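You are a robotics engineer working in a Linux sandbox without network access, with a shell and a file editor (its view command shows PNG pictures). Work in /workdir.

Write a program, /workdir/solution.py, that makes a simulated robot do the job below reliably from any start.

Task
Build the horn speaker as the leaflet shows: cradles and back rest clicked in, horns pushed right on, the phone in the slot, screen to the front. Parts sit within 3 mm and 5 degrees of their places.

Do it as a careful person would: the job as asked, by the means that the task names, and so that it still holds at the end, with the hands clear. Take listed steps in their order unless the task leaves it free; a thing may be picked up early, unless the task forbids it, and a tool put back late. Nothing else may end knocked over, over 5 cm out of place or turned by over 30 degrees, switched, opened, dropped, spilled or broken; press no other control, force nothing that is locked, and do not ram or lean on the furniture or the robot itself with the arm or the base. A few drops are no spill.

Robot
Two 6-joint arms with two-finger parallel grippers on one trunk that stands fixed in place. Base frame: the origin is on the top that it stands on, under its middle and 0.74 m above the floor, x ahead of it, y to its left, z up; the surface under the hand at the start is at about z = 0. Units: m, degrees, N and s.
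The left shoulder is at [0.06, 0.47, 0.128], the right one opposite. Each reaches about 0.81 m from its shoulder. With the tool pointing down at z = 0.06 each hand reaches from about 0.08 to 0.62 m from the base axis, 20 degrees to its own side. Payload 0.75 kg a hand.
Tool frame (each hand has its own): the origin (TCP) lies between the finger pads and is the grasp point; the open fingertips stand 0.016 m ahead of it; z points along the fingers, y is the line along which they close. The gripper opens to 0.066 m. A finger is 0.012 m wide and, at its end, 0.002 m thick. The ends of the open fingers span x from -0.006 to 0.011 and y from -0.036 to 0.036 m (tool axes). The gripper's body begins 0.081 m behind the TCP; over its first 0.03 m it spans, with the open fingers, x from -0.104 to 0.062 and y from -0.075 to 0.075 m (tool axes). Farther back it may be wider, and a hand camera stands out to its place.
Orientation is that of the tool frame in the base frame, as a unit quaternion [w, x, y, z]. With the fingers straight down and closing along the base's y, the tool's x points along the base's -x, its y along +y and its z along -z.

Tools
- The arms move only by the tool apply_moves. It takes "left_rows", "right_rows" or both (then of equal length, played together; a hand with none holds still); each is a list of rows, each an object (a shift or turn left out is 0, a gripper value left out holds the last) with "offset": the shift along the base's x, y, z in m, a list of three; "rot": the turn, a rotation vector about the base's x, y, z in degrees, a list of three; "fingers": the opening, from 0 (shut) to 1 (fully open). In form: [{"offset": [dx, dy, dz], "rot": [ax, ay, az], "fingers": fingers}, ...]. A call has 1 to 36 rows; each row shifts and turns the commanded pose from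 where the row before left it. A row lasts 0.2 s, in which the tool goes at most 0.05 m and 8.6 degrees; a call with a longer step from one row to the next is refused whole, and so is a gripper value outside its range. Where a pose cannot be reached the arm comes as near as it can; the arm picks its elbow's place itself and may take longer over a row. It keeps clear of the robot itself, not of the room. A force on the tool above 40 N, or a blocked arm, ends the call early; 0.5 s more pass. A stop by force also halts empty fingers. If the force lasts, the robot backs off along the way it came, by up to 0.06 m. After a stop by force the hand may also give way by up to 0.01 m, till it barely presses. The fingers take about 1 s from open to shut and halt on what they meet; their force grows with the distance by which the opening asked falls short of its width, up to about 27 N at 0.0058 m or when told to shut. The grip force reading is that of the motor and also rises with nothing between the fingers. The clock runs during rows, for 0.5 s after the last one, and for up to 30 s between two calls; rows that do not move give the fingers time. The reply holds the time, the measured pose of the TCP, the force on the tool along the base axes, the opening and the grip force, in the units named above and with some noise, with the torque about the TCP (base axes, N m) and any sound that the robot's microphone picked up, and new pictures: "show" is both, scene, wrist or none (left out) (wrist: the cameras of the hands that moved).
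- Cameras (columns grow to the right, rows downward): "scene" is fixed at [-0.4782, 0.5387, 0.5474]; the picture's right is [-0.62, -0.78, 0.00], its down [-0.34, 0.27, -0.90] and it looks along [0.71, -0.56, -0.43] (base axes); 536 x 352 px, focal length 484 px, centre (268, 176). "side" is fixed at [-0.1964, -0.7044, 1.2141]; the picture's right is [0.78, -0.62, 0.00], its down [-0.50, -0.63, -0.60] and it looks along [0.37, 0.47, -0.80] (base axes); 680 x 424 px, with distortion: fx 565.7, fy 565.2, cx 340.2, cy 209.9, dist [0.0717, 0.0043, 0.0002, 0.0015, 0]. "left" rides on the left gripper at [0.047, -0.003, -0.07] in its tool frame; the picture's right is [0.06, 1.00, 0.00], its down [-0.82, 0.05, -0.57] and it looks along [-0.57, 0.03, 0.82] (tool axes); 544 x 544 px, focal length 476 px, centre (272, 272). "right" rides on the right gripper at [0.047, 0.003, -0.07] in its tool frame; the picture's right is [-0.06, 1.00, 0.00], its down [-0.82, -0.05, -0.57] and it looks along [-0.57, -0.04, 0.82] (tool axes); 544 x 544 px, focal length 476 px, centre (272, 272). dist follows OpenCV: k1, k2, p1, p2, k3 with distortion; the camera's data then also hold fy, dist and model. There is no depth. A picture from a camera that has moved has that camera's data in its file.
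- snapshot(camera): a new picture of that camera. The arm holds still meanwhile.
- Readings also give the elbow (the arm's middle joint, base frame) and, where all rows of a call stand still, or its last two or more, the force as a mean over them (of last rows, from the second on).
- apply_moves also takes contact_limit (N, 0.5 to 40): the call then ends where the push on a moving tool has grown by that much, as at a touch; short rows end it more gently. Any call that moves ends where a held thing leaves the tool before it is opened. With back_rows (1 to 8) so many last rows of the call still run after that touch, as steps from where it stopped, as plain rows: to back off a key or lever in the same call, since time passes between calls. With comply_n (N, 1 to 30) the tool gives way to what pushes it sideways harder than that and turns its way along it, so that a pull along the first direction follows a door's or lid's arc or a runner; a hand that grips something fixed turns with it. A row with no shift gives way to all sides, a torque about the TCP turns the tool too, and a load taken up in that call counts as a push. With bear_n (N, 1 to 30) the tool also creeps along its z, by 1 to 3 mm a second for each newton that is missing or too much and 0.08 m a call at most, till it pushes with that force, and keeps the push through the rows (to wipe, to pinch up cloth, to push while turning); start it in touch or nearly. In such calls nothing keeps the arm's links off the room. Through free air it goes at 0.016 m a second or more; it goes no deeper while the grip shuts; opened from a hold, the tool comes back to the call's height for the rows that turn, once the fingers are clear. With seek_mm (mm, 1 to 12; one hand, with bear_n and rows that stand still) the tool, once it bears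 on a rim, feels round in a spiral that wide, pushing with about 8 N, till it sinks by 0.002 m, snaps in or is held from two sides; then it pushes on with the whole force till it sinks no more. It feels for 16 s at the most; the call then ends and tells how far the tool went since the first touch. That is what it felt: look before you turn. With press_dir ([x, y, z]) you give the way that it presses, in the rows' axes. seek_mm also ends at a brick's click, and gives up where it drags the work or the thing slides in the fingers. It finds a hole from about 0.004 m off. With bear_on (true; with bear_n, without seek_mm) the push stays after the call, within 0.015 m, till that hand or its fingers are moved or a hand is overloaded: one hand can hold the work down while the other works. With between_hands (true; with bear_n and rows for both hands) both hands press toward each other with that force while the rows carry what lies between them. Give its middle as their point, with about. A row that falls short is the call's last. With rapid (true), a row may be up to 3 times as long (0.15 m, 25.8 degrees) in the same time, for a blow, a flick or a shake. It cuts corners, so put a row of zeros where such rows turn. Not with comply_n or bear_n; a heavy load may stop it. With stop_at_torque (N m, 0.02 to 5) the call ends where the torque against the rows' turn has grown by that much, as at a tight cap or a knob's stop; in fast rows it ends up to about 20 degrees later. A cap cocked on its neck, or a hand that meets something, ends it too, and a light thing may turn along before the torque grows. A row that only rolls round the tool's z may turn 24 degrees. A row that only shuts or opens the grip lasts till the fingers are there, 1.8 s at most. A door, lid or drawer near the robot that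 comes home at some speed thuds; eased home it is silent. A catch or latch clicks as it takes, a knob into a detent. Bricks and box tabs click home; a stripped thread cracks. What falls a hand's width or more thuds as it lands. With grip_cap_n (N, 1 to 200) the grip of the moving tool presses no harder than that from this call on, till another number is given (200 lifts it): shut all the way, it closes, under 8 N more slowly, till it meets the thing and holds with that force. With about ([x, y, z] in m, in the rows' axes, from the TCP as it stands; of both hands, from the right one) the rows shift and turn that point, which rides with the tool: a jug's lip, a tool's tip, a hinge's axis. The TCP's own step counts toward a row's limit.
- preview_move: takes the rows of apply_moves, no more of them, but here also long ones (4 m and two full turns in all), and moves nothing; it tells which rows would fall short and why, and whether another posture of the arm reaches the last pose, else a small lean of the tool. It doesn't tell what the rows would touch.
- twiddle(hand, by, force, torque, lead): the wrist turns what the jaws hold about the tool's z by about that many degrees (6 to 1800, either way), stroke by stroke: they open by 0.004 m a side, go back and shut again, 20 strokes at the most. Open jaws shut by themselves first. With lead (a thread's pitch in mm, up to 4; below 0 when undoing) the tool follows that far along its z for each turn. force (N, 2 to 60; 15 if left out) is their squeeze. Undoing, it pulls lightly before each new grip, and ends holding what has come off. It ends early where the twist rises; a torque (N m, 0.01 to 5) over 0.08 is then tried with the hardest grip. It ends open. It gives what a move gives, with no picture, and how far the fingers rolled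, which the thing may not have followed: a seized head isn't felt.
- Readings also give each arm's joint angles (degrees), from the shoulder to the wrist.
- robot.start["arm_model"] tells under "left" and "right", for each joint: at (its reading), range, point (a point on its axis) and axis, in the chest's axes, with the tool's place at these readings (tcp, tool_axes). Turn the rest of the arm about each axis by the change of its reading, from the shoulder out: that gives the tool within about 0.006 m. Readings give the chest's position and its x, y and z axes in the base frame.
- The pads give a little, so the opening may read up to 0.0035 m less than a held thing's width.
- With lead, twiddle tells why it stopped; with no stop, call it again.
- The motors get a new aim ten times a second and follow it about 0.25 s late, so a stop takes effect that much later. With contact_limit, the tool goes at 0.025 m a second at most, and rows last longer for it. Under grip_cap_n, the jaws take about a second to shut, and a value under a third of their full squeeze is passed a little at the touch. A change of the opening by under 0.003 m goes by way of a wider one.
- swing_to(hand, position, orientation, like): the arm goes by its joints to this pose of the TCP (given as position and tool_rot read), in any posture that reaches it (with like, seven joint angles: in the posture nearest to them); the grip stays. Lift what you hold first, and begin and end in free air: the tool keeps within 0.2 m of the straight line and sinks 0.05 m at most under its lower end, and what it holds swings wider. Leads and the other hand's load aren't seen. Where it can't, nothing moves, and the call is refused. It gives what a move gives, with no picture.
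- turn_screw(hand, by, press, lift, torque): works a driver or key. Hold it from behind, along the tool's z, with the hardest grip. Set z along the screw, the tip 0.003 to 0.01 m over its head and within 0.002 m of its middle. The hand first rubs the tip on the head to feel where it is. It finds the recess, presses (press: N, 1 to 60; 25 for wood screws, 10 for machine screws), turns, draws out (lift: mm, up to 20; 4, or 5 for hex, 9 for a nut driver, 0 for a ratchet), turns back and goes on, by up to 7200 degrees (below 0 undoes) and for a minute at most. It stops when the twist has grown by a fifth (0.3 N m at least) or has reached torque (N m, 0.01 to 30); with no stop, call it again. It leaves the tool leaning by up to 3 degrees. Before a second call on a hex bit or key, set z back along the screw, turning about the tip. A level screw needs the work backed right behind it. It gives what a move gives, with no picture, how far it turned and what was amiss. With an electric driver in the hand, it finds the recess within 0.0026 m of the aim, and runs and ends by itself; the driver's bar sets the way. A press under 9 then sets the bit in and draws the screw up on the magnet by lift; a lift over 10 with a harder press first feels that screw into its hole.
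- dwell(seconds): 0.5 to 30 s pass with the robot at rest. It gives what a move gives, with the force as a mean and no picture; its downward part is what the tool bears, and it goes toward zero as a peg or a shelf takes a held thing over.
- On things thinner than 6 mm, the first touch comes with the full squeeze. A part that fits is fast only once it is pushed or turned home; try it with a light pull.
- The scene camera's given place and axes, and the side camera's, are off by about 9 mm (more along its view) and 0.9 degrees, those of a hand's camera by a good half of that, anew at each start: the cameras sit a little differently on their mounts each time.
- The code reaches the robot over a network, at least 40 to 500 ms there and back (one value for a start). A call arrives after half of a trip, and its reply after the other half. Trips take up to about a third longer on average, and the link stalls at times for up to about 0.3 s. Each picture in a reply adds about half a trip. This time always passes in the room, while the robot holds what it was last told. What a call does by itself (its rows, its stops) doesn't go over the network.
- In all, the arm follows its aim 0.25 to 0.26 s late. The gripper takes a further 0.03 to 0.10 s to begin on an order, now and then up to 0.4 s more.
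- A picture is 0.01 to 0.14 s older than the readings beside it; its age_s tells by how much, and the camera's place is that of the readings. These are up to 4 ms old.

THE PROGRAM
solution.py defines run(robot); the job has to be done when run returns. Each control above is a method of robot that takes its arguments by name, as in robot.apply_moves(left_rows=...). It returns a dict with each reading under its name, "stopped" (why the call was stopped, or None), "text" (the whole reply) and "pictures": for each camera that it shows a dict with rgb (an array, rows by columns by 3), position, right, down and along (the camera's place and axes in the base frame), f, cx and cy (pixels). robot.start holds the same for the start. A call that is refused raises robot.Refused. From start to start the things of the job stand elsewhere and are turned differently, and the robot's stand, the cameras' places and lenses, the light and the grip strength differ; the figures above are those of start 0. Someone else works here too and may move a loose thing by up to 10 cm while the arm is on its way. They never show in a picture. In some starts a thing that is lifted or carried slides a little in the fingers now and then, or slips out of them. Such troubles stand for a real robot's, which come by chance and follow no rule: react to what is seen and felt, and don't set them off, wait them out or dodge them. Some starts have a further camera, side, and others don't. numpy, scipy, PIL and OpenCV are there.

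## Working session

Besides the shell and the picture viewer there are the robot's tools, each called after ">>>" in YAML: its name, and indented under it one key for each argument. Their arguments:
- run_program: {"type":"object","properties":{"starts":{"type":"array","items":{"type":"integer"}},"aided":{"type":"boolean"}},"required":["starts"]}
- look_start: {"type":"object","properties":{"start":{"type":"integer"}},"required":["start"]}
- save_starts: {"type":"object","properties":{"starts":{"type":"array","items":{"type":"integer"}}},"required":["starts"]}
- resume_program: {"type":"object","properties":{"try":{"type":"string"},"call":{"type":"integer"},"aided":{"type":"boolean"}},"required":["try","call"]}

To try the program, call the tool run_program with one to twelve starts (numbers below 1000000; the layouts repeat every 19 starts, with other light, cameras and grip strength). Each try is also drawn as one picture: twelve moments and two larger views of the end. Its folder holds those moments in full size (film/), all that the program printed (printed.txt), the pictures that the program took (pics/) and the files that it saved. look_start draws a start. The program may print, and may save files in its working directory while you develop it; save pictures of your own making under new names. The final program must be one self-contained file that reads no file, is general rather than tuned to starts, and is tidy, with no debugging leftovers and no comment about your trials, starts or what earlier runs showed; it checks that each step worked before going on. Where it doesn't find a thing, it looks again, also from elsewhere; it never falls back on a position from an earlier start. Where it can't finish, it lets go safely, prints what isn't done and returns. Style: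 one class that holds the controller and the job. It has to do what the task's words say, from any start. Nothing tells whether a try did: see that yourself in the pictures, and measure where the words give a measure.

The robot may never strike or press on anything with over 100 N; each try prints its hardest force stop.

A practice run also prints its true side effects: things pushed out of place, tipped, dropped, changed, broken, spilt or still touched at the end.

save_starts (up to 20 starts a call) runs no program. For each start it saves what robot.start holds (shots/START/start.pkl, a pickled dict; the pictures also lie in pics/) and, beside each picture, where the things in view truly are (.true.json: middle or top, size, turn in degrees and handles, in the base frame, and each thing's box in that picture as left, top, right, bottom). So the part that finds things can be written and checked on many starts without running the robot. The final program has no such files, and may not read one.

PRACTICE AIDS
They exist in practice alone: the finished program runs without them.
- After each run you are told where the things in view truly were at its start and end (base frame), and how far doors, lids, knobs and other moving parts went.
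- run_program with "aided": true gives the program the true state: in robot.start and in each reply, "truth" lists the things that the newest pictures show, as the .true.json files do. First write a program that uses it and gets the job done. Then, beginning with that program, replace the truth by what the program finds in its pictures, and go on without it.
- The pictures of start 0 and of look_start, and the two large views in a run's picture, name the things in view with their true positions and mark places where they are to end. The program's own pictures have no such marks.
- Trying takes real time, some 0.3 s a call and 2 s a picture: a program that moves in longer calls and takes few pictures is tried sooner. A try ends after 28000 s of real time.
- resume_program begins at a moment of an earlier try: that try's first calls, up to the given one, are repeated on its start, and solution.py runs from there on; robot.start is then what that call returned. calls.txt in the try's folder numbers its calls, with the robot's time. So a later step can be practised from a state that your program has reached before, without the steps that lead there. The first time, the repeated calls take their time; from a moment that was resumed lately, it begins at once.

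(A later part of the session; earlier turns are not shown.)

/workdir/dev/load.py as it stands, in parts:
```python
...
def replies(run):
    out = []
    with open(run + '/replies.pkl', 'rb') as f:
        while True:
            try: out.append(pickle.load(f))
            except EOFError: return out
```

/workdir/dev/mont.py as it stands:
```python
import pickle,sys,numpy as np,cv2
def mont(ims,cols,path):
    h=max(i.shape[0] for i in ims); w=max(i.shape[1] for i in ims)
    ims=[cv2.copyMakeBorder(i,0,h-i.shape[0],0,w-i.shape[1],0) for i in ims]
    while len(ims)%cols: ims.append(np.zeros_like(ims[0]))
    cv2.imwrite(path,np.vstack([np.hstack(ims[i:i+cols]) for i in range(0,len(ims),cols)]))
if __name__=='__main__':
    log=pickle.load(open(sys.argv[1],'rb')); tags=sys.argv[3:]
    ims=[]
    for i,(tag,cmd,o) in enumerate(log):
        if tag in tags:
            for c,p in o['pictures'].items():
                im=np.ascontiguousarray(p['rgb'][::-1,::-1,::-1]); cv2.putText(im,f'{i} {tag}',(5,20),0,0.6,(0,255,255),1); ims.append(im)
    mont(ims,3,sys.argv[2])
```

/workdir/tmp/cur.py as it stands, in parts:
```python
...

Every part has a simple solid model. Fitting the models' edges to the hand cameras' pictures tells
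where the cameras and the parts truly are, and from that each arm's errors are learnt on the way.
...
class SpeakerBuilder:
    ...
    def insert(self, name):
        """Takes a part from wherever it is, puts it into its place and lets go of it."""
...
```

```bash
cd /workdir && cat src/h_job.py dev/rec.py dev/t1.py dev/load.py
```

```text
    # --------------------------------------------------------------------------------------- job

    def place_for(self, name, near, parent="base"):
        """Where a part belongs, as the base or the duct now stands, turned as like to a pose as it may be."""
        frame = self.at["base"]
        if parent == "duct":
            frame = self.pose_of("duct") @ inverse(inverse(frame) @ self.place_for("duct", self.pose_of("duct")))
        places = [frame @ PLACES[name] @ alike for alike in ALIKE[KIND[name]]]
        return min(places, key=lambda place: sizes(gap(place, near))[1])

    def error(self, name, parent="base"):
        """How far a part's middle is shifted, and the part turned, from its place."""
        pose, middle = self.pose_of(name), shift(*MODELS[KIND[name]].middle)
        return gap(self.place_for(name, pose, parent) @ middle, pose @ middle)

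    def is_on(self, name):
        """Whether a part sits on the speaker, if not yet exactly in its place."""
        if name not in self.at:
            return False
        error = self.error(name)
        slack = {"horn": 16, "duct": 7, "phone": 7}.get(KIND[name], 4)
        return abs(error[0]) < 5 and abs(error[1]) < slack and abs(error[2]) < 3.5 and sizes(error)[1] < 10

    def fetch(self, name):
        """Gets a part into a hand so that it can go into its place from there. Gives its hold at that place."""
        route = self.choose_route(name)
        if route is None:
            if self.holder(name):
                self.set_down(self.holder(name))
            self.at.pop(name, None)
            raise RuntimeError(f"the {name} can't be brought to its place as it lies")
        take, put, meeting = route
        self.note(name, take.hand, put.hand, "cost %.1f %.1f" % (take.cost, put.cost), *[x for h in (take, put) for x in (carry(inverse(h.grasp.grip), PINCH[:3, 3]), inverse(h.grasp.grip)[:3, 2], h.opening)])
        if not self.holder(name):
            self.park(OTHER[take.hand])
            self.pick(name, take)
        if meeting is not None:
            self.hand_over(name, put, meeting)
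        return put

    def insert(self, name):
        """Takes a part from wherever it is, puts it into its place and lets go of it."""
        put = self.fetch(name)
        hand, kind, grasp = put.hand, KIND[name], self.arms[put.hand].grasp
        way = put.pose[:3, 0] if kind == "horn" else DOWN
        hover = shift(*(-12 if kind == "phone" else 0, 0, 10) - way * (DEPTHS[kind] + 16)) @ put.pose
        grasp.cost += 2.5  # a grasp that fails again and again is given up for another
        self.present(hand, hover, put.pose)
        place = self.place_for(name, put.pose, "duct" if kind == "phone" else "base")
        holds = self.holds([place], [grasp], [hand])
        for hold in holds:
            self.check_room(name, hold)
        if not holds or not np.isfinite(holds[0].cost):
            raise RuntimeError(f"the {name} has slid too far in the fingers")
        if kind in TABS:
            went_in = self.plug(hand, place)
        elif kind == "horn":
            went_in = self.slide_on(hand, place)
        else:
            went_in = self.lower(hand, place, DEPTHS[kind], place[:3, 1 if kind == "duct" else 0])
        if not went_in:
            self.relax(hand)
            out = way @ (self.pose_of(name) - hover)[:3, 3]
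            self.bring(hand, shift(*-way * out) @ self.pose_of(name), pace=4)
            raise RuntimeError(f"the {name} didn't go into its place")
        self.open_hand(hand, holds[0].opening)
        self.last_seen[name] = place[:3, 3]
        self.draw_back(hand)

    def mount(self, name):
        """Sees to it that a part sits on the speaker."""
        if name not in self.at and not self.holder(name):
            self.hunt(name)
        if not self.is_on(name):
            self.insert(name)
            found = self.measure([self.look(hand) for hand in HANDS], name)[name]
            self.note("result", "%.2f" % found.share, self.error(name), "t %.0f" % self.readings["time_s"], "clicks", self.clicks)
            if not found.sure:
                del self.at[name]
            if not self.is_on(name):
                raise RuntimeError(f"the {name} doesn't sit in its place")
        self.placed.append(name)

    def outward(self, hand, parent="base"):
        """How far the horn on a hand's side is from being right on."""
        return SIDE[hand] * self.error(hand + " horn", parent)[1]

    def horns_home(self, within):
        offsets = [self.outward(hand, parent) for hand in HANDS for parent in ("base", "duct")]
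        return np.abs([*offsets, self.error("duct")[1]]).max() < within

    def press_horns(self):
        """Takes a horn in each hand and pushes both right on at once, with the duct in the middle."""
        for hand in HANDS:
            self.park(hand)
        for hand in HANDS:
            name = hand + " horn"
            upright = inverse(self.at["base"] @ PLACES[name]) @ self.place_for(name, self.at[name])
            grasp = new_grasp(PINCH @ inverse(shift(25, 0, 6) @ pointing(0, 28)) @ upright, 50)
            hold = SimpleNamespace(hand=hand, grasp=grasp, opening=FULL_OPENING)
            self.reach_for(name, hold, PLAY["horn"])
            self.take_hold(name, hold)
        beyond = dict.fromkeys(HANDS, 0.0)
        for attempt in range(7):
            self.measure([self.photograph(hand) for hand in HANDS])
            self.note("press", np.array([self.outward(h) for h in HANDS]), self.error("duct")[:3], *(self.force(h) for h in HANDS), self.clicks)
            if self.horns_home(0.9) or attempt == 6:
                break
            for hand in sorted(HANDS, key=self.outward, reverse=True):
                if abs(self.outward(hand)) > 0.5 or self.outward(hand, "duct") > 0.9:
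                    lag = max(self.outward(hand), self.outward(hand, "duct"))
                    beyond[hand] = np.clip(beyond[hand] + 0.6 * lag * (attempt > 0), -2, 4)
                    place = self.place_for(hand + " horn", self.pose_of(hand + " horn"))
                    self.bring(hand, place @ shift(beyond[hand]), pace=2)
                    self.arms[hand].in_step[:] = False
        for hand in HANDS:
            self.open_hand(hand, FULL_OPENING)
        for hand in HANDS:
            self.draw_back(hand)

    def unlatched(self):
        return sum(KIND[name] in TABS for name in self.placed) - self.clicks

    def click_home(self, name, hands):
        """Presses on the duct or the back rest with a fingertip, to latch tabs that a nudge has unlatched.

        The tool leans so that the finger can leave by shutting; the arm would drag the work sideways.
        """
        spot, headings = ((-18, 0, 91), [0]) if name == "duct" else ((35, 0, 139), [90, -90])
        spot = shift(*carry(self.at["base"], spot) + self.error(name)[:3])
        tools = [spot @ pointing(heading, 40) @ turn(z=90 * side) @ shift(-5.3, 6.5 * side, -16)
                 for heading, side in itertools.product(headings, BOTH)]
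        tools = [tool for tool in tools if self.clearance(hand_solids(shift(z=8) @ tool, 10), self.things(), 3) > 2]
        choices = [(self.strain(hand, tool) + self.strain(hand, tool @ shift(z=-55)) + 3 * rank, hand, tool)
                   for rank, hand in enumerate(hands) for tool in tools]
        if not choices:
            raise RuntimeError(f"there is no room to press on the {name}")
        _, hand, tool = min(choices, key=lambda choice: choice[0])
        self.park(OTHER[hand])
        self.travel(hand, self.reachable(hand, tool @ shift(z=-55)), fingers=10)
        for newtons in (5, 7, 10):
            for height in (14, 8, 3):
                self.glide(hand, shift(z=height) @ tool, pace=4, fingers=10)
            for push in (2, newtons / 2 + 1, newtons):
                self.rub(hand, [], push, rest=8)
                self.note("click", hand, name, push, gap(tool, self.tool(hand))[:3], self.force(hand), self.clicks)
                if self.unlatched() <= 0:
                    break
            held = self.unlatched() <= 0
            self.grip(hand, 0)
            self.note("shut", gap(tool, self.tool(hand))[:3], self.force(hand), self.clicks)
            self.glide(hand, shift(z=10) @ self.tool(hand), pace=8)
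            self.note("off", self.clicks)
            if self.unlatched() <= 0 or not held:
                break
        self.draw_back(hand)

    def inspect(self):
        """Measures the speaker from all sides, and strikes off the parts that are no longer on it."""
        views = []
        for hand in HANDS:
            self.park(OTHER[hand])
            views += [self.look_at(hand, (0, 0, 65), -SIDE[hand] * yaw, 20, 220, subject=self.placed)
                      for yaw in (130, 50)]
        views = [view for view in views if view]
        for name, found in self.measure(views).items():
            if name in self.placed and not found.sure:
                self.placed.remove(name)
                if self.measure(views, name, doubt=spread(3, 3))[name].sure:
                    self.placed.append(name)
                else:
                    del self.at[name]
        self.placed = [name for name in self.placed if self.is_on(name)]
        self.note("inspect", self.clicks, *("\n      %s %s" % (n, self.error(n)) for n in self.placed))

    def make_fast(self):
        """Pushes the horns right on and latches the tabs again, where that is needed."""
        self.inspect()
        if not {"duct", "left horn", "right horn"} <= set(self.placed):
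            return
        for within in (2.2, 2.2) if "phone" in self.placed else (1.5, 1.9, 2.2):
            if not self.horns_home(within):
                self.press_horns()
                self.inspect()
        for attempt in range(8):
            if self.unlatched() > 0:
                name = "back rest" if attempt % 2 and "back rest" in self.placed else "duct"
                self.click_home(name, HANDS[::1 if attempt % 4 < 2 else -1])

    def faults(self):
        """What isn't done, in words."""
        faults = [f"the {name} isn't mounted" for name in PLACES if name not in self.placed]
        faults += [f"the {name} isn't quite in its place" for name in self.placed
                   if (np.array(sizes(self.error(name))) > (2.7, 4.5)).any()]
        return faults + ["a tab isn't clicked in"] * (self.unlatched() > 0)

    def recover(self):
        """Gets empty hands out of the work after a mishap."""
        for hand, arm in self.arms.items():
            if arm.part in self.placed:
                self.open_hand(hand, FULL_OPENING)
            obstacles = {**self.things(), **self.arm_solids(OTHER[hand])}
            if not arm.part and self.clearance(self.arm_solids(hand), obstacles) < 15:
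                self.draw_back(hand)

    def persist(self, step, *arguments, attempts=3):
        for attempt in range(attempts):
            try:
                if attempt:
                    self.recover()
                return step(*arguments)
            except RuntimeError as trouble:
                if attempt == attempts - 1:
                    raise
                print(f"Trying again: {trouble}.")

    def build(self):
        self.persist(self.take_stock)
        for _ in range(3):
            for name in PLACES:
                if name not in self.placed:
                    self.persist(self.mount, name, attempts=10)
                if name in ("right horn", "phone"):
                    self.persist(self.make_fast)
            self.persist(self.inspect)
            if not self.faults():
                break

    def finish(self, hand):
        """Leaves a hand empty and clear of the work."""
        if self.arms[hand].part:
            self.set_down(hand)
        self.park(hand)

    def work(self):
        for step, *arguments in ((self.build,), *((self.persist, self.finish, hand) for hand in HANDS)):
            try:
                step(*arguments)
            except RuntimeError as trouble:
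                print(f"Giving up: {trouble}.")
        faults = self.faults()
        print("Not done: " + "; ".join(faults) + "." if faults else "The horn speaker is built.")


def run(robot):
    SpeakerBuilder(robot).work()


# ======== dev only ========
import pickle, time, os, copy
np.set_printoptions(suppress=True, linewidth=170, precision=2)
class Recorder:
    def __init__(s, robot):
        s.r = robot; s.start = robot.start; s.Refused = robot.Refused; s.n = 0
        s.f = open('replies.pkl', 'wb'); pickle.dump(('start', {}, robot.start), s.f)
    def __getattr__(s, name):
        def call(**kw):
            o = getattr(s.r, name)(**kw); s.n += 1
            pickle.dump((name, kw, o), s.f); s.f.flush()
            return o
        return call
def overlay(b, view, poses=None, names=None, scale=1):
    im = cv2.resize(np.clip(view.image[:, :, ::-1], 0, 255).astype(np.uint8), None, fx=scale, fy=scale, interpolation=cv2.INTER_CUBIC)
    sc = b.scene(view, poses); E = visible_edges(view, sc, names or [n for n in sc if n in KIND and n != 'stand'])
    off, w = match_edges(view, E, 2)
    for p, o, ww in zip(E.pixels, off, w):
        cv2.circle(im, tuple(np.round(((p + .5) * scale - .5) * 8).astype(int)), 6, (0, 255, 0) if ww > 0 and abs(o) < 1 else (0, 0, 255), -1, cv2.LINE_AA, 3)
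    return np.ascontiguousarray(im[::-1, ::-1])
def dump(b, path, **extra):
    pickle.dump(({k: v for k, v in b.__dict__.items() if k != 'robot'}, extra), open(path, 'wb'))
def checkpoint(b, label, **extra):
    dump(b, f'ck_{label}.pkl', n=b.robot.n, **extra); print('checkpoint', label, 'call', b.robot.n)
def restore(cls, robot, path):
    d, extra = pickle.load(open(path, 'rb'))
    b = cls.__new__(cls); b.__dict__.update(d); b.robot = Recorder(robot); b.robot.n = extra['n']; b.readings = robot.start

    return b, extra
def truth_pose(b, name):
    t = [t for t in b.robot.start['truth'] if name in t['name']][0]
    bs = [t for t in b.robot.start['truth'] if 'speaker base' in t['name']][0]['centre']
    c = 1000 * (np.array(t['centre']) - [bs[0], bs[1], 0])
    return shift(*c) @ turn(z=t['yaw'] + 90)
def save_views(b, views, label):
    for i, v in enumerate(views): cv2.imwrite(f'{label}_{i}.png', overlay(b, v, scale=2))
class Dev(SpeakerBuilder):
    tries = 0
    def ck(b, label):
        b.tries += 1; b.label = '%02d_' % b.tries + label.replace(' ', '_'); b.shots = 0
        checkpoint(b, b.label); print('   cpu %.0f' % time.process_time(), 't %.0f' % b.readings['time_s'])
    def measure(b, views, name=None, **kw):
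        found = super().measure(views, name, **kw)
        if name and getattr(b, 'label', None) and (b.shots < 2 or not found[name].sure):
            b.shots += 1
            for i, v in enumerate(views): cv2.imwrite(f'm{b.label}_{b.robot.n}_{i}.jpg', overlay(b, v, {name: found[name].pose}, scale=1.5))
        return found
    def play(b, hand, rows, **kw):
        super().play(hand, rows, **kw)
        if b.readings['stopped'] and 'as much as was asked' not in b.readings['stopped']: print('   STOP', b.robot.n, b.readings['stopped'][:150])
        h = b.readings.get('heard')
        if h and h.replace('snap', '').replace('pop', '').strip(', '): print('   HEARD', b.robot.n, h)
    def mount(b, name):
        b.ck(name); super().mount(name)
    def make_fast(b):
        b.ck('fast'); super().make_fast()
    def finish(b, hand):
        if hand == 'left': b.ck('end')
        super().finish(hand)
def run(robot):
    Dev(Recorder(robot)).work()
"""Load a dumped controller state with the current sources."""
import sys, glob, pickle, types, os
sys.path.insert(0, '/workdir/dev')
from mont import mont
_src = ''.join(open(f).read() for f in sorted(glob.glob('/workdir/src/[a-z]_*.py'))) + open('/workdir/dev/rec.py').read()
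open('/workdir/tmp/cur.py', 'w').write(_src)
sys.path.insert(0, '/workdir/tmp')
from cur import *
import cur
def load(path):
    d, extra = pickle.load(open(path, 'rb'))
    b = SpeakerBuilder.__new__(SpeakerBuilder); b.__dict__.update(d)
    for v in extra.get('views', []): v.image = v.image.astype(np.float32)
    return b, extra
def replies(run):
    out = []
    with open(run + '/replies.pkl', 'rb') as f:
        while True:
            try: out.append(pickle.load(f))
            except EOFError: return out
```

```bash
cd /workdir && ls runs/030_start11 | head -80 && cut -c1-220 runs/030_start11/printed.txt | grep -v "^   \(slide\|touch\|push\|before\|on\|above\|upright\|glance\|feel\)" | head -220
```

```text
calls.txt
ck_01_left_cradle.pkl
ck_02_right_cradle.pkl
ck_03_duct.pkl
ck_04_left_horn.pkl
ck_05_left_horn.pkl
ck_06_left_horn.pkl
ck_07_right_horn.pkl
ck_08_fast.pkl
ck_09_back_rest.pkl
ck_10_back_rest.pkl
ck_11_back_rest.pkl
ck_12_back_rest.pkl
ck_13_phone.pkl
ck_14_phone.pkl
ck_15_fast.pkl
ck_16_fast.pkl
ck_17_fast.pkl
ck_18_fast.pkl
ck_19_fast.pkl
ck_20_end.pkl
film
film.png
m01_left_cradle_28_0.jpg
m01_left_cradle_44_0.jpg
m01_left_cradle_44_1.jpg
m01_left_cradle_44_2.jpg
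m02_right_cradle_62_0.jpg
m02_right_cradle_77_0.jpg
m02_right_cradle_77_1.jpg
m02_right_cradle_77_2.jpg
m03_duct_112_0.jpg
m03_duct_112_1.jpg
m03_duct_112_2.jpg
m03_duct_97_0.jpg
m04_left_horn_140_0.jpg
m05_left_horn_159_0.jpg
m06_left_horn_185_0.jpg
m06_left_horn_196_0.jpg
m06_left_horn_196_1.jpg
m07_right_horn_220_0.jpg
m07_right_horn_231_0.jpg
m07_right_horn_231_1.jpg
m08_fast_265_0.jpg
m08_fast_274_0.jpg
m09_back_rest_319_0.jpg
m09_back_rest_335_0.jpg
m09_back_rest_335_1.jpg
m09_back_rest_335_2.jpg
m11_back_rest_353_0.jpg
m11_back_rest_364_0.jpg
m11_back_rest_364_1.jpg
m12_back_rest_383_0.jpg
m12_back_rest_383_1.jpg
m12_back_rest_383_2.jpg
m12_back_rest_397_0.jpg
m12_back_rest_397_1.jpg
m13_phone_400_0.jpg
m14_phone_416_0.jpg
m14_phone_428_0.jpg
m14_phone_428_1.jpg
m15_fast_491_0.jpg
m15_fast_491_1.jpg
m15_fast_491_2.jpg
m15_fast_491_3.jpg
m16_fast_504_0.jpg
m16_fast_513_0.jpg
m17_fast_575_0.jpg
m17_fast_575_1.jpg
m17_fast_575_2.jpg
m17_fast_575_3.jpg
m18_fast_652_0.jpg
m18_fast_661_0.jpg
m19_fast_729_0.jpg
m19_fast_738_0.jpg
pics
printed.txt
replies.pkl
solution.py
   stock left cradle 0.82 [ 0.05  0.02 -0.21 -0.05 -0.05 -0.04]
   stock right cradle 0.79 [-0.09 -0.23 -0.13 -0.11  0.05  0.21]
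   stock left horn 0.77 [ 0.05  0.08 -0.06  0.15 -0.15 -0.05]
   stock right horn 0.84 [ 0.12 -0.06  0.11 -0.26 -0.22  0.07]
   stock back rest 0.85 [ 0.1   0.05  0.19  0.03 -0.   -0.01]
   stock phone 0.81 [-0.09 -0.22  0.21 -0.01 -0.09 -0.19]
   found duct [186.77 266.62  30.68] [0.01 0.12 0.99] 0.73 1.93 2093
checkpoint 01_left_cradle call 26
   cpu 32 t 74
   left cradle right right cost 0.4 0.4 [ 0.  0. 17.] [ 0.  0. -1.] 20.0 [ 0.  0. 17.] [ 0.  0. -1.] 20.0
   pick 0.81 110 [ 0.04  0.9   0.02  0.99 -0.   -0.06]
   present 0.72 435 [ 0.02 -0.09 -0.4   0.13  0.36  0.17] [0.92 0.84 0.97]
   result 0.90 [ 0.12  0.01 -0.05  0.09 -0.17  0.16] t 175 clicks 1
checkpoint 02_right_cradle call 59
   cpu 42 t 175
   right cradle right right cost 0.3 0.4 [ 0.  0. 17.] [ 0.  0. -1.] 20.0 [ 0.  0. 17.] [ 0.  0. -1.] 20.0
   pick 0.76 97 [ 0.73  0.49  0.21 -0.11 -0.48 -0.54]
   present 0.82 482 [ 0.37 -0.04 -0.02  0.05  0.32  0.01] [0.86 0.8  0.99]
   result 0.92 [ 0.14 -0.06 -0.02  0.17 -0.1   0.25] t 264 clicks 2
checkpoint 03_duct call 94
   cpu 52 t 264
   duct left left cost 0.2 0.1 [ 0. -0. -2.] [ 0. -0. -1.] 64.0 [ 0. -0. -2.] [ 0. -0. -1.] 64.0
   pick 0.93 257 [ 0.48  0.52  0.07 -0.41 -0.17  0.01]
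   present 0.82 1166 [ 0.35 -0.27 -0.6   0.38  0.18 -0.52] [0.84 0.85 0.92]
   result 0.82 [-0.72  0.42  0.17  0.   -0.27  0.12] t 376 clicks 0
checkpoint 04_left_horn call 137
   cpu 77 t 376
   left horn left left cost 0.3 0.1 [26.  0.  0.] [ 0.  0. -1.] 66.0 [26.  0.  0.] [ 0.  0. -1.] 66.0
   pick 1.00 73 [ 0.09  0.4   0.22 -0.07 -0.22  0.05]
   STOP 149 stopped in row 9 (left hand): the held thing left the tool; the commanded pose is now the measured one
Trying again: the left horn slipped out of the fingers.
checkpoint 05_left_horn call 149
   cpu 79 t 410
   hunt left horn [ -6.54 259.48  53.25] [ 0.  1. -0.] 0.74 3.25 1055
   left horn left left cost 0.2 0.1 [26. -0.  0.] [ 0. -1.  0.] 66.0 [26. -0.  0.] [ 0. -1.  0.] 66.0
   pick 1.00 77 [ 0.03  0.22  0.2  -0.03 -0.35 -0.07]
   STOP 167 stopped in row 12 (left hand): the held thing left the tool; the commanded pose is now the measured one
Trying again: the left horn slipped out of the fingers.
checkpoint 06_left_horn call 167
   cpu 88 t 459
   hunt left horn [  6.1 190.   42.9] [-0.2   0.98 -0.  ] 0.50 2.64 842
   hunt left horn [  5.97 190.08  43.07] [-0.21  0.98 -0.  ] 0.65 4.70 2062
   left horn left left cost 0.1 0.3 [26. -0.  0.] [ 0.17 -0.98  0.  ] 66.0 [26. -0.  0.] [ 0.17 -0.98  0.  ] 66.0
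   pick 1.00 88 [-0.03  0.11  0.26 -0.13 -0.12 -0.06]
   present 0.68 179 [0.26 0.12 0.07 0.29 0.44 0.63] [0.95 0.86]
   result 0.77 [-0.77  0.39 -1.06 -1.53 -0.18  0.06] t 589 clicks 1
checkpoint 07_right_horn call 217
   cpu 125 t 589
   right horn right right cost 0.5 0.3 [26.  0.  0.] [ 0.17  0.   -0.98] 66.0 [26.  0.  0.] [ 0.17  0.   -0.98] 64.0
   pick 1.00 86 [-0.4  -0.22  0.3   0.13 -0.3   0.01]
   present 0.68 175 [-0.17 -0.11 -0.08 -0.03  0.57 -0.01] [0.89 0.97]
   result 0.92 [ 0.21 -0.65 -0.79  1.17 -0.16  0.2 ] t 666 clicks 1
checkpoint 08_fast call 252
   cpu 139 t 666
   inspect 1 
      left cradle [-0.06  0.07  0.14  0.07 -0.01  0.02] 
      right cradle [-0.08 -0.22  0.22  0.32  0.07  0.1 ] 
      duct [-0.08 -0.03  0.15  0.03 -0.03  0.05] 
      left horn [-0.65  3.1  -1.3  -2.61 -0.06  0.15] 
      right horn [ 0.05 -0.52 -0.74  1.18 -0.1   0.19]
   press [1.44 0.63] [ 0.06 -0.72  0.37] [0.12 1.68 0.76] [ 0.37 -2.18 -0.22] 0
   press [0.25 0.35] [-0.07 -0.72  0.28] [-0.95  2.83  0.26] [ 0.04 -1.48 -0.28] 0
   press [-1.88  0.68] [ 0.44 -1.31  0.33] [-1.61  4.27  2.26] [ 0.6  -2.41  0.58] 0
   press [-0.61 -0.33] [ 0.58 -0.13  0.29] [ 1.19 -2.23 -0.19] [-0.29 -1.76  0.12] 0
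   inspect 0 
      left cradle [-0.26  0.01  0.11  0.2   0.02  0.09] 
      right cradle [-0.09  0.79  0.13 -1.64  0.02  0.09] 
      duct [-0.05  0.73  0.18 -0.02 -0.01 -0.07] 
      left horn [-0.69  0.07 -0.47 -0.51 -0.05  0.2 ] 
      right horn [-0.67  0.98 -0.27  0.09 -0.01 -0.03]
   click left duct 2 [-0.36 -0.94 -0.04] [-0.17 -0.68  3.53] 2
   shut [-0.59  0.09 -1.48] [ 0.18 -0.47  1.52] 2
   off 2
checkpoint 09_back_rest call 317
   cpu 150 t 827
   back rest left left cost 1.5 1.5 [ 0.  0. 95.] [ 0.17  0.   -0.98] 64.0 [ 0.  0. 95.] [ 0.17  0.   -0.98] 64.0
   pick 0.76 139 [-0.73  0.02  0.23  0.06  0.46  0.14]
   present 0.68 469 [-0.93 -3.01 -1.24  1.92 -0.72 -0.25] [0.81 0.86 0.94]
Trying again: the back rest has slid too far in the fingers.
checkpoint 10_back_rest call 335
   cpu 160 t 873
Trying again: the back rest can't be brought to its place as it lies.
checkpoint 11_back_rest call 343
   cpu 166 t 913
   hunt back rest [ 41.25 288.63  15.14] [ 0.97 -0.01  0.25] 0.82 1.88 896
   back rest left right cost 0.3 1.4 [ 0.  0. 65.] [-0.98  0.   -0.17] 64.0 [ 0.  0. 95.] [ 0.  0. -1.] 64.0
   pick 0.90 133 [ 0.09 -0.   -0.05  0.41  0.31 -0.26]
   meet 0.66 196 [-1.1   3.75 -2.81  6.71  1.07  0.54]
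Trying again: the right arm finds no free way.
checkpoint 12_back_rest call 374
   cpu 185 t 994
   back rest right right cost 0.0 2.9 [ 1.45  0.   97.  ] [ 0.01  0.   -1.  ] 0 [ 1.45  0.   97.  ] [ 0.01  0.   -1.  ] 64.0
   present 0.68 426 [-0.14  0.09 -1.62  0.01 -0.37 -0.09] [0.83 0.87 0.95]
   result 0.73 [-0.09 -0.22 -0.38  0.14  0.28  0.26] t 1062 clicks 3
checkpoint 13_phone call 397
   cpu 194 t 1062
   phone right right cost 0.2 0.1 [ 0.  0. 98.] [ 0.  0. -1.] 28.0 [ 0.  0. 98.] [ 0.  0. -1.] 28.0
   pick 0.90 81 [ 0.18 -0.89 -1.12 -0.84  0.    0.13]
   STOP 405 stopped in row 10 (right hand): the held thing left the tool; the commanded pose is now the measured one
Trying again: the phone slipped out of the fingers.
checkpoint 14_phone call 405
   cpu 197 t 1090
   hunt phone [122.68 -64.58  71.06] [ 0.01 -0.   -1.  ] 0.88 0.32 877
   phone left right cost 4.9 0.7 [ 0. -0. 55.] [0.   0.64 0.77] 28.0 [ 0.  0. 98.] [ 0.    0.34 -0.94] 28.0
   pick 0.91 116 [-0.4   0.85  0.81 -1.9   0.34 -1.17]
   meet 0.79 176 [ 0.05 -3.77 16.85  2.24  1.28 -2.55]
   present 0.73 540 [ 0.55 -0.61  0.92  0.3   0.27  0.03] [0.96 0.86 0.98]
   result 0.85 [-0.28 -0.35 -0.12 -0.15 -0.11  0.52] t 1253 clicks 2
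checkpoint 15_fast call 462
   cpu 221 t 1253
   inspect 2 
      left cradle [ 0.01  0.09  0.14 -0.1  -0.04  0.24] 
      right cradle [-0.02  0.13  0.05 -0.23 -0.1   0.2 ] 
      duct [ 0.19  0.16  0.1   0.04 -0.09 -0.1 ] 
      left horn [-0.44  0.7  -0.98 -1.92  0.01  0.19] 
      right horn [-0.59 -0.26 -0.83  1.17 -0.03  0.  ] 
      back rest [ 0.03 -0.08 -0.5   0.13 -0.15  0.4 ] 
      phone [-0.46 -0.23  0.06  0.06  0.    0.44]
   click left duct 2 [ 0.09 -3.43  0.33] [-0.05 -2.91  1.71] 2
   click left duct 3.5 [ 0.09 -3.54  0.43] [-0.04 -2.48  4.31] 3
   shut [-0.69 -3.21 -1.64] [-0.06 -1.52  1.32] 3
   off 3
   inspect 3 
      left cradle [-0.03  0.02  0.15 -0.07 -0.   -0.15] 
      right cradle [-0.03  0.04  0.1  -0.07 -0.1   0.11] 
      duct [ 0.01  0.44  0.13  0.03 -0.07  0.19] 
      left horn [-0.44  8.4  -2.12 -3.6  -0.04 -0.23] 
      back rest [ 0.03 -0.1  -0.44  0.07 -0.17  0.45] 
      phone [ 0.39 -0.19  0.09  0.04  0.    0.14] 
      right horn [ 2.27 -8.13 -2.2   3.63 -0.02  3.48]
checkpoint 16_fast call 491
   cpu 231 t 1353
   inspect 3 
      left cradle [-0.05  0.04  0.14 -0.06 -0.01 -0.18] 
      right cradle [-0.02  0.09  0.12 -0.18 -0.09  0.12] 
      duct [-0.01  0.47  0.15  0.03 -0.07  0.19] 
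      left horn [-0.51  8.42 -2.11 -3.63  0.01 -0.2 ] 
      back rest [ 0.05 -0.07 -0.44  0.06 -0.18  0.48] 
      phone [ 0.36 -0.15  0.12  0.04  0.01  0.16] 
      right horn [ 2.29 -8.09 -2.17  3.6  -0.04  3.47]
   press [8.35 8.65] [-0.27  0.18  1.12] [-0.09  0.08 -0.14] [0.46 0.44 1.21] 2
   press [0.11 0.05] [-0.37 -1.04  0.47] [-0.93  3.28  1.37] [-0.5  -2.48  0.12] 1
   press [-1.04 -0.31] [-0.3  -1.04  0.39] [-0.76  1.    3.31] [-0.25 -2.22  0.19] 1
   press [-0.62 -0.52] [-0.32 -0.75  0.34] [0.07 3.12 0.86] [-0.22 -1.92  0.15] 2
   press [-1.81  0.62] [-0.4  -1.33  0.41] [ 0.03 -2.02 -0.86] [ 0.51  2.17 -0.27] 1
   press [-1.17  0.2 ] [-0.29 -1.33  0.34] [ 0.43 -2.18 -0.56] [ 1.04  0.27 -0.28] 1
   press [-1.1   0.16] [-0.27 -1.3   0.32] [ 0.46 -1.65 -0.29] [1.05 0.41 0.37] 1
   inspect 1 
      left cradle [ 0.15 -0.2   0.17 -0.   -0.03 -0.01] 
      right cradle [-0.11  0.2   0.11 -0.13 -0.1   0.  ] 
      duct [-0.02 -0.72  0.07  0.07 -0.08 -0.37] 
      left horn [ 0.52 -0.27 -0.45 -0.26 -0.04  0.21] 
      back rest [-0.   -0.2  -0.71  0.09 -0.13  0.54] 
      phone [ 0.39 -1.48  0.05  0.04 -0.07 -0.39] 
      right horn [-0.51  0.36 -0.55  0.1  -0.07 -0.21]
   click left duct 2 [ 0.63 -0.55  0.45] [-0.18 -3.21  1.75] 3
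   shut [ 0.71 -0.02 -0.78] [ 0.04 -2.88  0.55] 3
   off 3
checkpoint 17_fast call 566
   cpu 245 t 1538
   inspect 3 
      left cradle [-0.04  0.01  0.15 -0.05  0.02 -0.02] 
      right cradle [-0.02  0.02 -0.01  0.04 -0.07  0.28] 
      duct [ 0.4   0.8   0.13  0.04 -0.08  0.01] 
      back rest [ 0.05 -0.17 -0.48  0.11 -0.14  0.49] 
      phone [ 1.27  0.09  0.1   0.07  0.01 -0.  ] 
      left horn [ 2.29  8.24 -1.9  -3.31 -0.06 -3.14] 
      right horn [ 2.27 -6.47 -2.03  3.41 -0.11  3.14]
   press [8.24 6.62] [-0.28  0.58  0.88] [ 0.37 -0.29  0.28] [-0.46 -0.57  1.11] 3
   press [-0.33  0.03] [-0.32  1.05  0.4 ] [-0.64  4.04  1.84] [-0.62 -3.57  1.06] 1
   press [-0.18 -0.75] [-0.33  0.86  0.35] [ 0.96 -1.66 -0.71] [ 0.36 -2.19  0.63] 1
   press [-0.08 -0.81] [-0.45  0.81  0.34] [ 1.12 -1.51 -0.51] [ 0.1  -1.42  0.71] 1
   inspect 1 
      left cradle [-0.01  0.13  0.15  0.05 -0.02 -0.2 ] 
      right cradle [ 0.03  0.16  0.01 -0.24 -0.09  0.13] 
      duct [-0.08  0.44  0.1   0.06 -0.08 -0.12] 
      back rest [ 0.02 -0.06 -0.74  0.09 -0.13  0.49] 
      phone [ 0.76 -0.16  0.04  0.02 -0.   -0.12] 
      left horn [-0.3   0.07 -0.53 -0.41 -0.02 -0.3 ] 
      right horn [ 0.18  0.32 -0.5   0.07 -0.04 -0.07]
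   click left duct 2 [ 0.27 -1.88  0.38] [-0.2   1.8   2.57] 3
   shut [ 0.25 -1.94 -1.96] [0.32 1.2  1.07] 3
   off 3
   inspect 3 
      left cradle [-0.05  0.03  0.17  0.05 -0.03 -0.16] 
      right cradle [-0.   -0.03  0.03  0.04 -0.09  0.11] 
      duct [-0.18 -0.88  0.16  0.04 -0.09  0.02] 
      back rest [ 0.03 -0.09 -0.6   0.12 -0.15  0.45] 
      phone [ 0.47 -1.84  0.14  0.07  0.01  0.04] 
      left horn [-0.14  3.89 -1.62 -3.03 -0.03 -0.43] 
      right horn [ 0.07 -2.63 -1.29  2.53 -0.03  0.24]
checkpoint 18_fast call 639
   cpu 271 t 1742
   inspect 3 
      left cradle [-0.04  0.07  0.17 -0.   -0.05 -0.16] 
      right cradle [ 0.    0.02  0.05  0.05 -0.1   0.11] 
      duct [-0.19 -0.83  0.15  0.03 -0.07  0.04] 
      back rest [ 0.03 -0.08 -0.47  0.05 -0.17  0.45] 
      phone [ 0.48 -1.77  0.13  0.02  0.    0.08] 
      left horn [-0.19  3.92 -1.64 -3.04  0.02 -0.41] 
      right horn [ 0.05 -2.61 -1.28  2.5   0.01  0.25]
   press [5.2 1. ] [ 0.85 -0.16  1.12] [-0.21 -0.4  -0.33] [0.75 1.16 0.03] 1
   press [1.7  0.56] [ 0.5  -0.82  0.37] [-0.64  2.38  0.79] [-0.41 -2.19 -0.27] 1
   press [0.07 0.08] [ 0.35 -1.26  0.38] [-0.09  2.99  0.44] [-0.04 -1.7  -0.37] 2
   press [-1.27 -0.28] [ 0.09 -0.85  0.39] [-1.22  5.66  2.63] [-0.2  -2.81  0.02] 1
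   press [-2.53  0.52] [ 0.51 -1.4   0.36] [-1.99  3.07  4.18] [-0.07 -2.95  0.49] 1
   press [-2.8   1.83] [ 1.04 -2.39  0.28] [ 1.03 -1.51 -0.11] [ 0.37  0.58 -0.31] 1
   press [-1.67  0.86] [ 1.02 -0.95  0.21] [-1.21  4.89  2.82] [-0.2  -4.77  2.29] 1
   inspect 1 
      left cradle [-0.15 -0.09  0.19  0.16 -0.02 -0.21] 
      right cradle [-0.07  0.68  0.07 -1.48 -0.05  0.21] 
      duct [ 0.38  0.65  0.16  0.04 -0.02 -0.01] 
      back rest [ 0.06 -0.35 -0.71  0.19 -0.04  0.54] 
      phone [ 1.13 -0.18  0.15 -0.01 -0.03 -0.11] 
      left horn [-0.   -0.25 -0.34 -0.    0.03 -0.12] 
      right horn [-0.17  0.82 -0.39  0.1   0.02  0.13]
   click left duct 2 [-0.28  1.24  0.17] [-0.38 -0.33  3.45] 3
   shut [-0.89  2.28 -3.01] [0.08 1.99 0.78] 3
   off 3
checkpoint 19_fast call 717
```

```bash
cd /workdir && cat tmp/q.py tmp/q2.py tmp/m.py tmp/routes.py; nproc; free -g
```

```text
import sys; sys.path.insert(0,'/workdir/dev')
from load import *
R=replies(sys.argv[1]); a,b=int(sys.argv[2]),int(sys.argv[3])
for i in range(a,b+1):
    n,kw,o=R[i]
    h='left' if 'left_rows' in kw else 'right'
    rows=kw.get(h+'_rows',[])
    print(i,h,len(rows),{k:v for k,v in kw.items() if 'rows' not in k},np.array(o[h+'_position'])*1000,o[h+'_wrist_force'],'%.1f'%(o[h+'_opening']*1000),o.get(h+'_gripper_force'),o.get('heard'),o['stopped'])
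import sys; sys.path.insert(0,'/workdir/dev')
from load import *
run,ck,call=sys.argv[1],sys.argv[2],int(sys.argv[3])
R=replies(run); b,e=load(run+'/'+ck)
n,kw,o=R[call]; h='left' if 'left_rows' in kw else 'right'
b.readings=R[call-1][2]; T=b.read_tool(h)
for r in kw[h+'_rows']:
    T=nudged(T,np.r_[1000*np.array(r['offset']),r.get('rot',[0,0,0])]); j=arm_joints(b.arms[h],T)
    S=b.arm_solids(h,j,66)
    d=sorted((separation(s,p,o2,p2,60),a,c) for a,(s,p) in S.items() for c,(o2,p2) in b.things().items())[:2]
    print(b.tool(h,j)[:3,3].round(),j.round(),[(round(x),a,c) for x,a,c in d])
print(o[h+'_joint angles'], R[call-1][2][h+'_joint angles'], o['time_s']-R[call-1][2]['time_s'], o['text'][:300])
import sys,cv2; sys.path.insert(0,'/workdir/dev')
from mont import mont
size=int(sys.argv[1]); cols=int(sys.argv[2])
mont([cv2.resize(cv2.imread(f),(size,size),interpolation=cv2.INTER_AREA) for f in sys.argv[3:]],cols,'/workdir/tmp/v.png')
import sys; sys.path.insert(0,'/workdir/dev')
from load import *
import time
rng=np.random.default_rng(int(sys.argv[1]) if len(sys.argv)>1 else 0)
cases=[('01_left_cradle','left cradle'),('03_duct','duct'),('04_left_horn','left horn'),('07_back_rest','back rest'),('11_phone','phone')]
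for ck,name in cases:
    b,e=load(f'runs/026_start9/ck_{ck}.pkl'); shape=MODELS[KIND[name]]
    def show(label):
        t=time.time(); r=b.choose_route(name)
        if r is None: print(name,label,'NONE %.1fs'%(time.time()-t)); return
        take,put,m=r
        print(name,label,take.hand,put.hand,'%.1f %.1f'%(take.cost,put.cost),*[x.round(1) for h in ((take,put) if m is not None else (put,)) for x in (carry(inverse(h.grasp.grip), PINCH[:3, 3]), inverse(h.grasp.grip)[:3, 2])],'%.1fs'%(time.time()-t))
    show('as is')
    S=stances(shape); H=[]
    for s in S:
        c=shape.corners@s.T; H.append((s@shape.middle)[2]-c[:,2].min())
    S=[s for s,h in zip(S,H) if h<min(H)+(25 if name=='left horn' else 13)]
    for k in range(6):
        while True:
            p=turn(z=rng.uniform(0,360)); p[:3,:3]=p[:3,:3]@S[rng.integers(len(S))]
            xy=rng.uniform((-50,-250),(90,250)); p[:3,3]=np.r_[xy,9]-np.r_[carry(p,shape.middle)[:2],carry(p,shape.corners)[:,2].min()]
            if b.clearance({name:(shape,shift(z=2)@p)},b.things([name]))>1.5: break
        b.at[name]=p; show(f'{xy.round()} up={p[2,:3].round(1)}')
2
               total        used        free      shared  buff/cache   available
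Mem:               3           0           3           0           0           3
Swap:              0           0           0
```

```bash
cd /workdir && R=runs/030_start11; python3 tmp/m.py 500 3 $R/m13_phone_400_0.jpg $R/m14_phone_416_0.jpg $R/m14_phone_428_0.jpg $R/m15_fast_491_0.jpg $R/m15_fast_491_1.jpg $R/m15_fast_491_3.jpg; ls $R/pics | sed -n 1,400p | tr '\n' ' ' | cut -c1-300; cat shots/11/*.true.json 2>/dev/null | head -c 1500; ls shots/11 shots/11/pics | head -30
```

```text
000_left.json 000_left.png 000_right.json 000_right.png 000_scene.json 000_scene.png 000_side.json 000_side.png 006_left.json 006_left.png 008_left.json 008_left.png 011_left.json 011_left.png 014_right.json 014_right.png 016_right.json 016_right.png 019_right.json 019_right.png 023_left.json 023_le
shots/11:
pics
start.pkl

shots/11/pics:
000_left.json
000_left.png
000_left.true.json
000_right.json
000_right.png
000_right.true.json
000_scene.json
000_scene.png
000_scene.true.json
000_side.json
000_side.png
000_side.true.json
```

View /workdir/tmp/v.png

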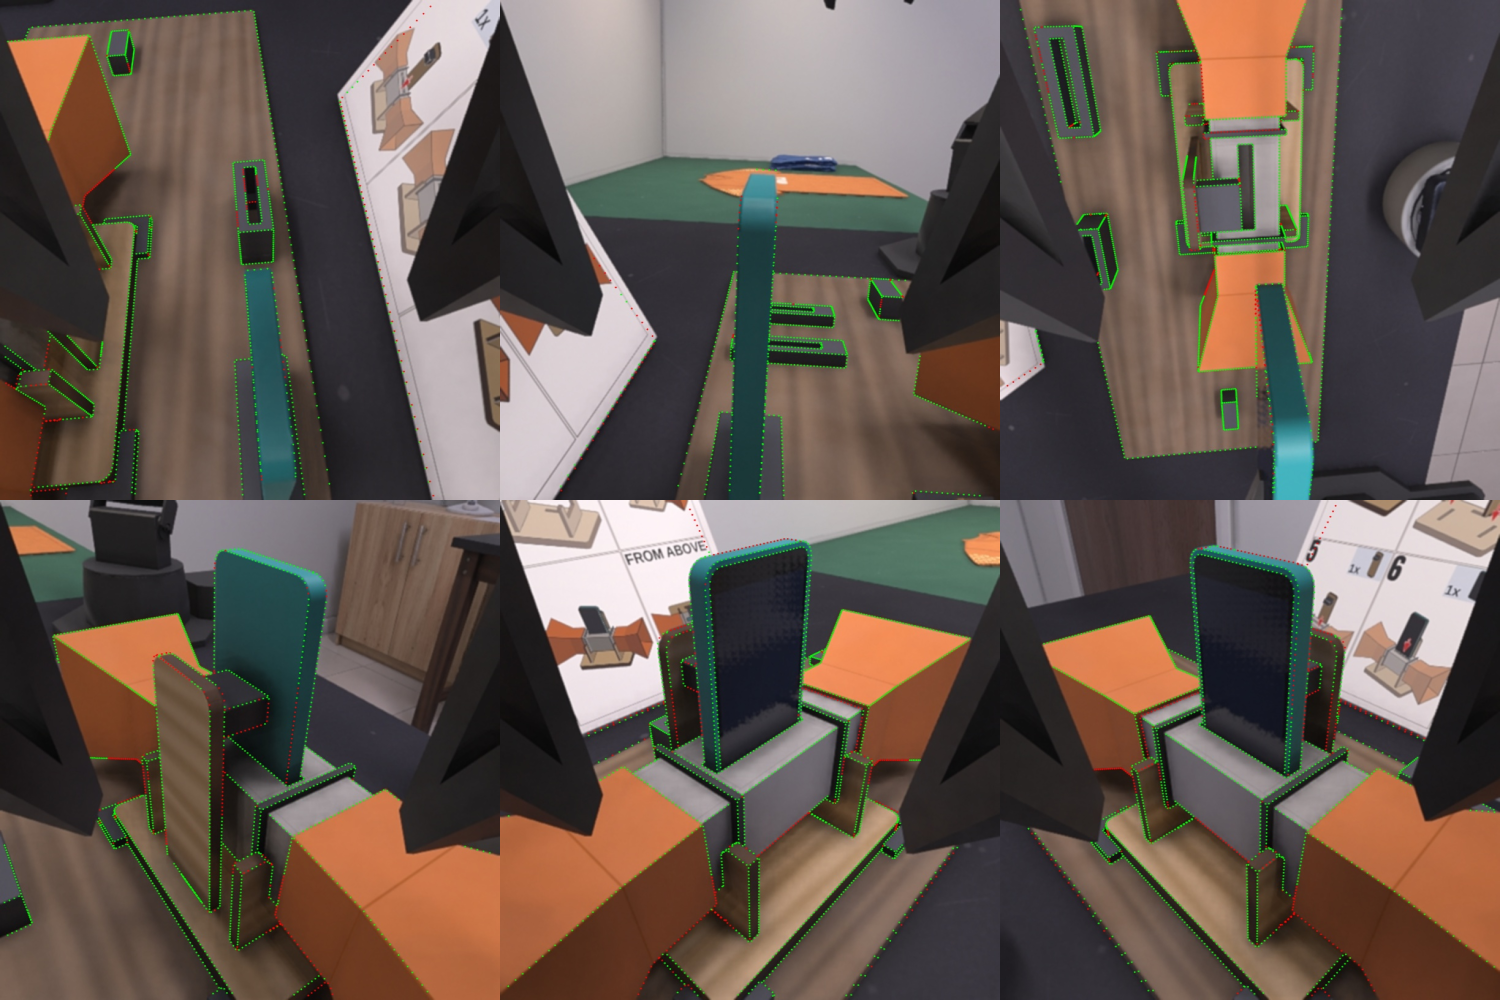

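```bash
cd /workdir && cat > tmp/ph.py <<'E'
import sys; sys.path.insert(0,'/workdir/dev')
from load import *
ims=[]
for run,lo,hi in (('runs/030_start11',428,500),('runs/030_start6',380,520)):
    R=replies(run)
    k=0
    for i in range(lo,min(hi,len(R))):
        P=R[i][2].get('pictures') or {}
        for h,p in P.items():
            im=p['rgb'].astype(int); teal=(im[...,1]>im[...,0]+25)&(im[...,2]>im[...,0]+25)&(abs(im[...,1]-im[...,2])<35)
            if teal.sum()>5000 and k<10:
                k+=1; ims.append(cv2.resize(np.ascontiguousarray(p['rgb'][::-1,::-1,::-1]),(380,380),interpolation=cv2.INTER_AREA)); cv2.putText(ims[-1],f'{run[-2:]} {i}',(5,20),0,.6,(255,255,255),2)
mont(ims,5,'tmp/v.png')
E
python3 tmp/ph.py
```

```text
(no output)
```

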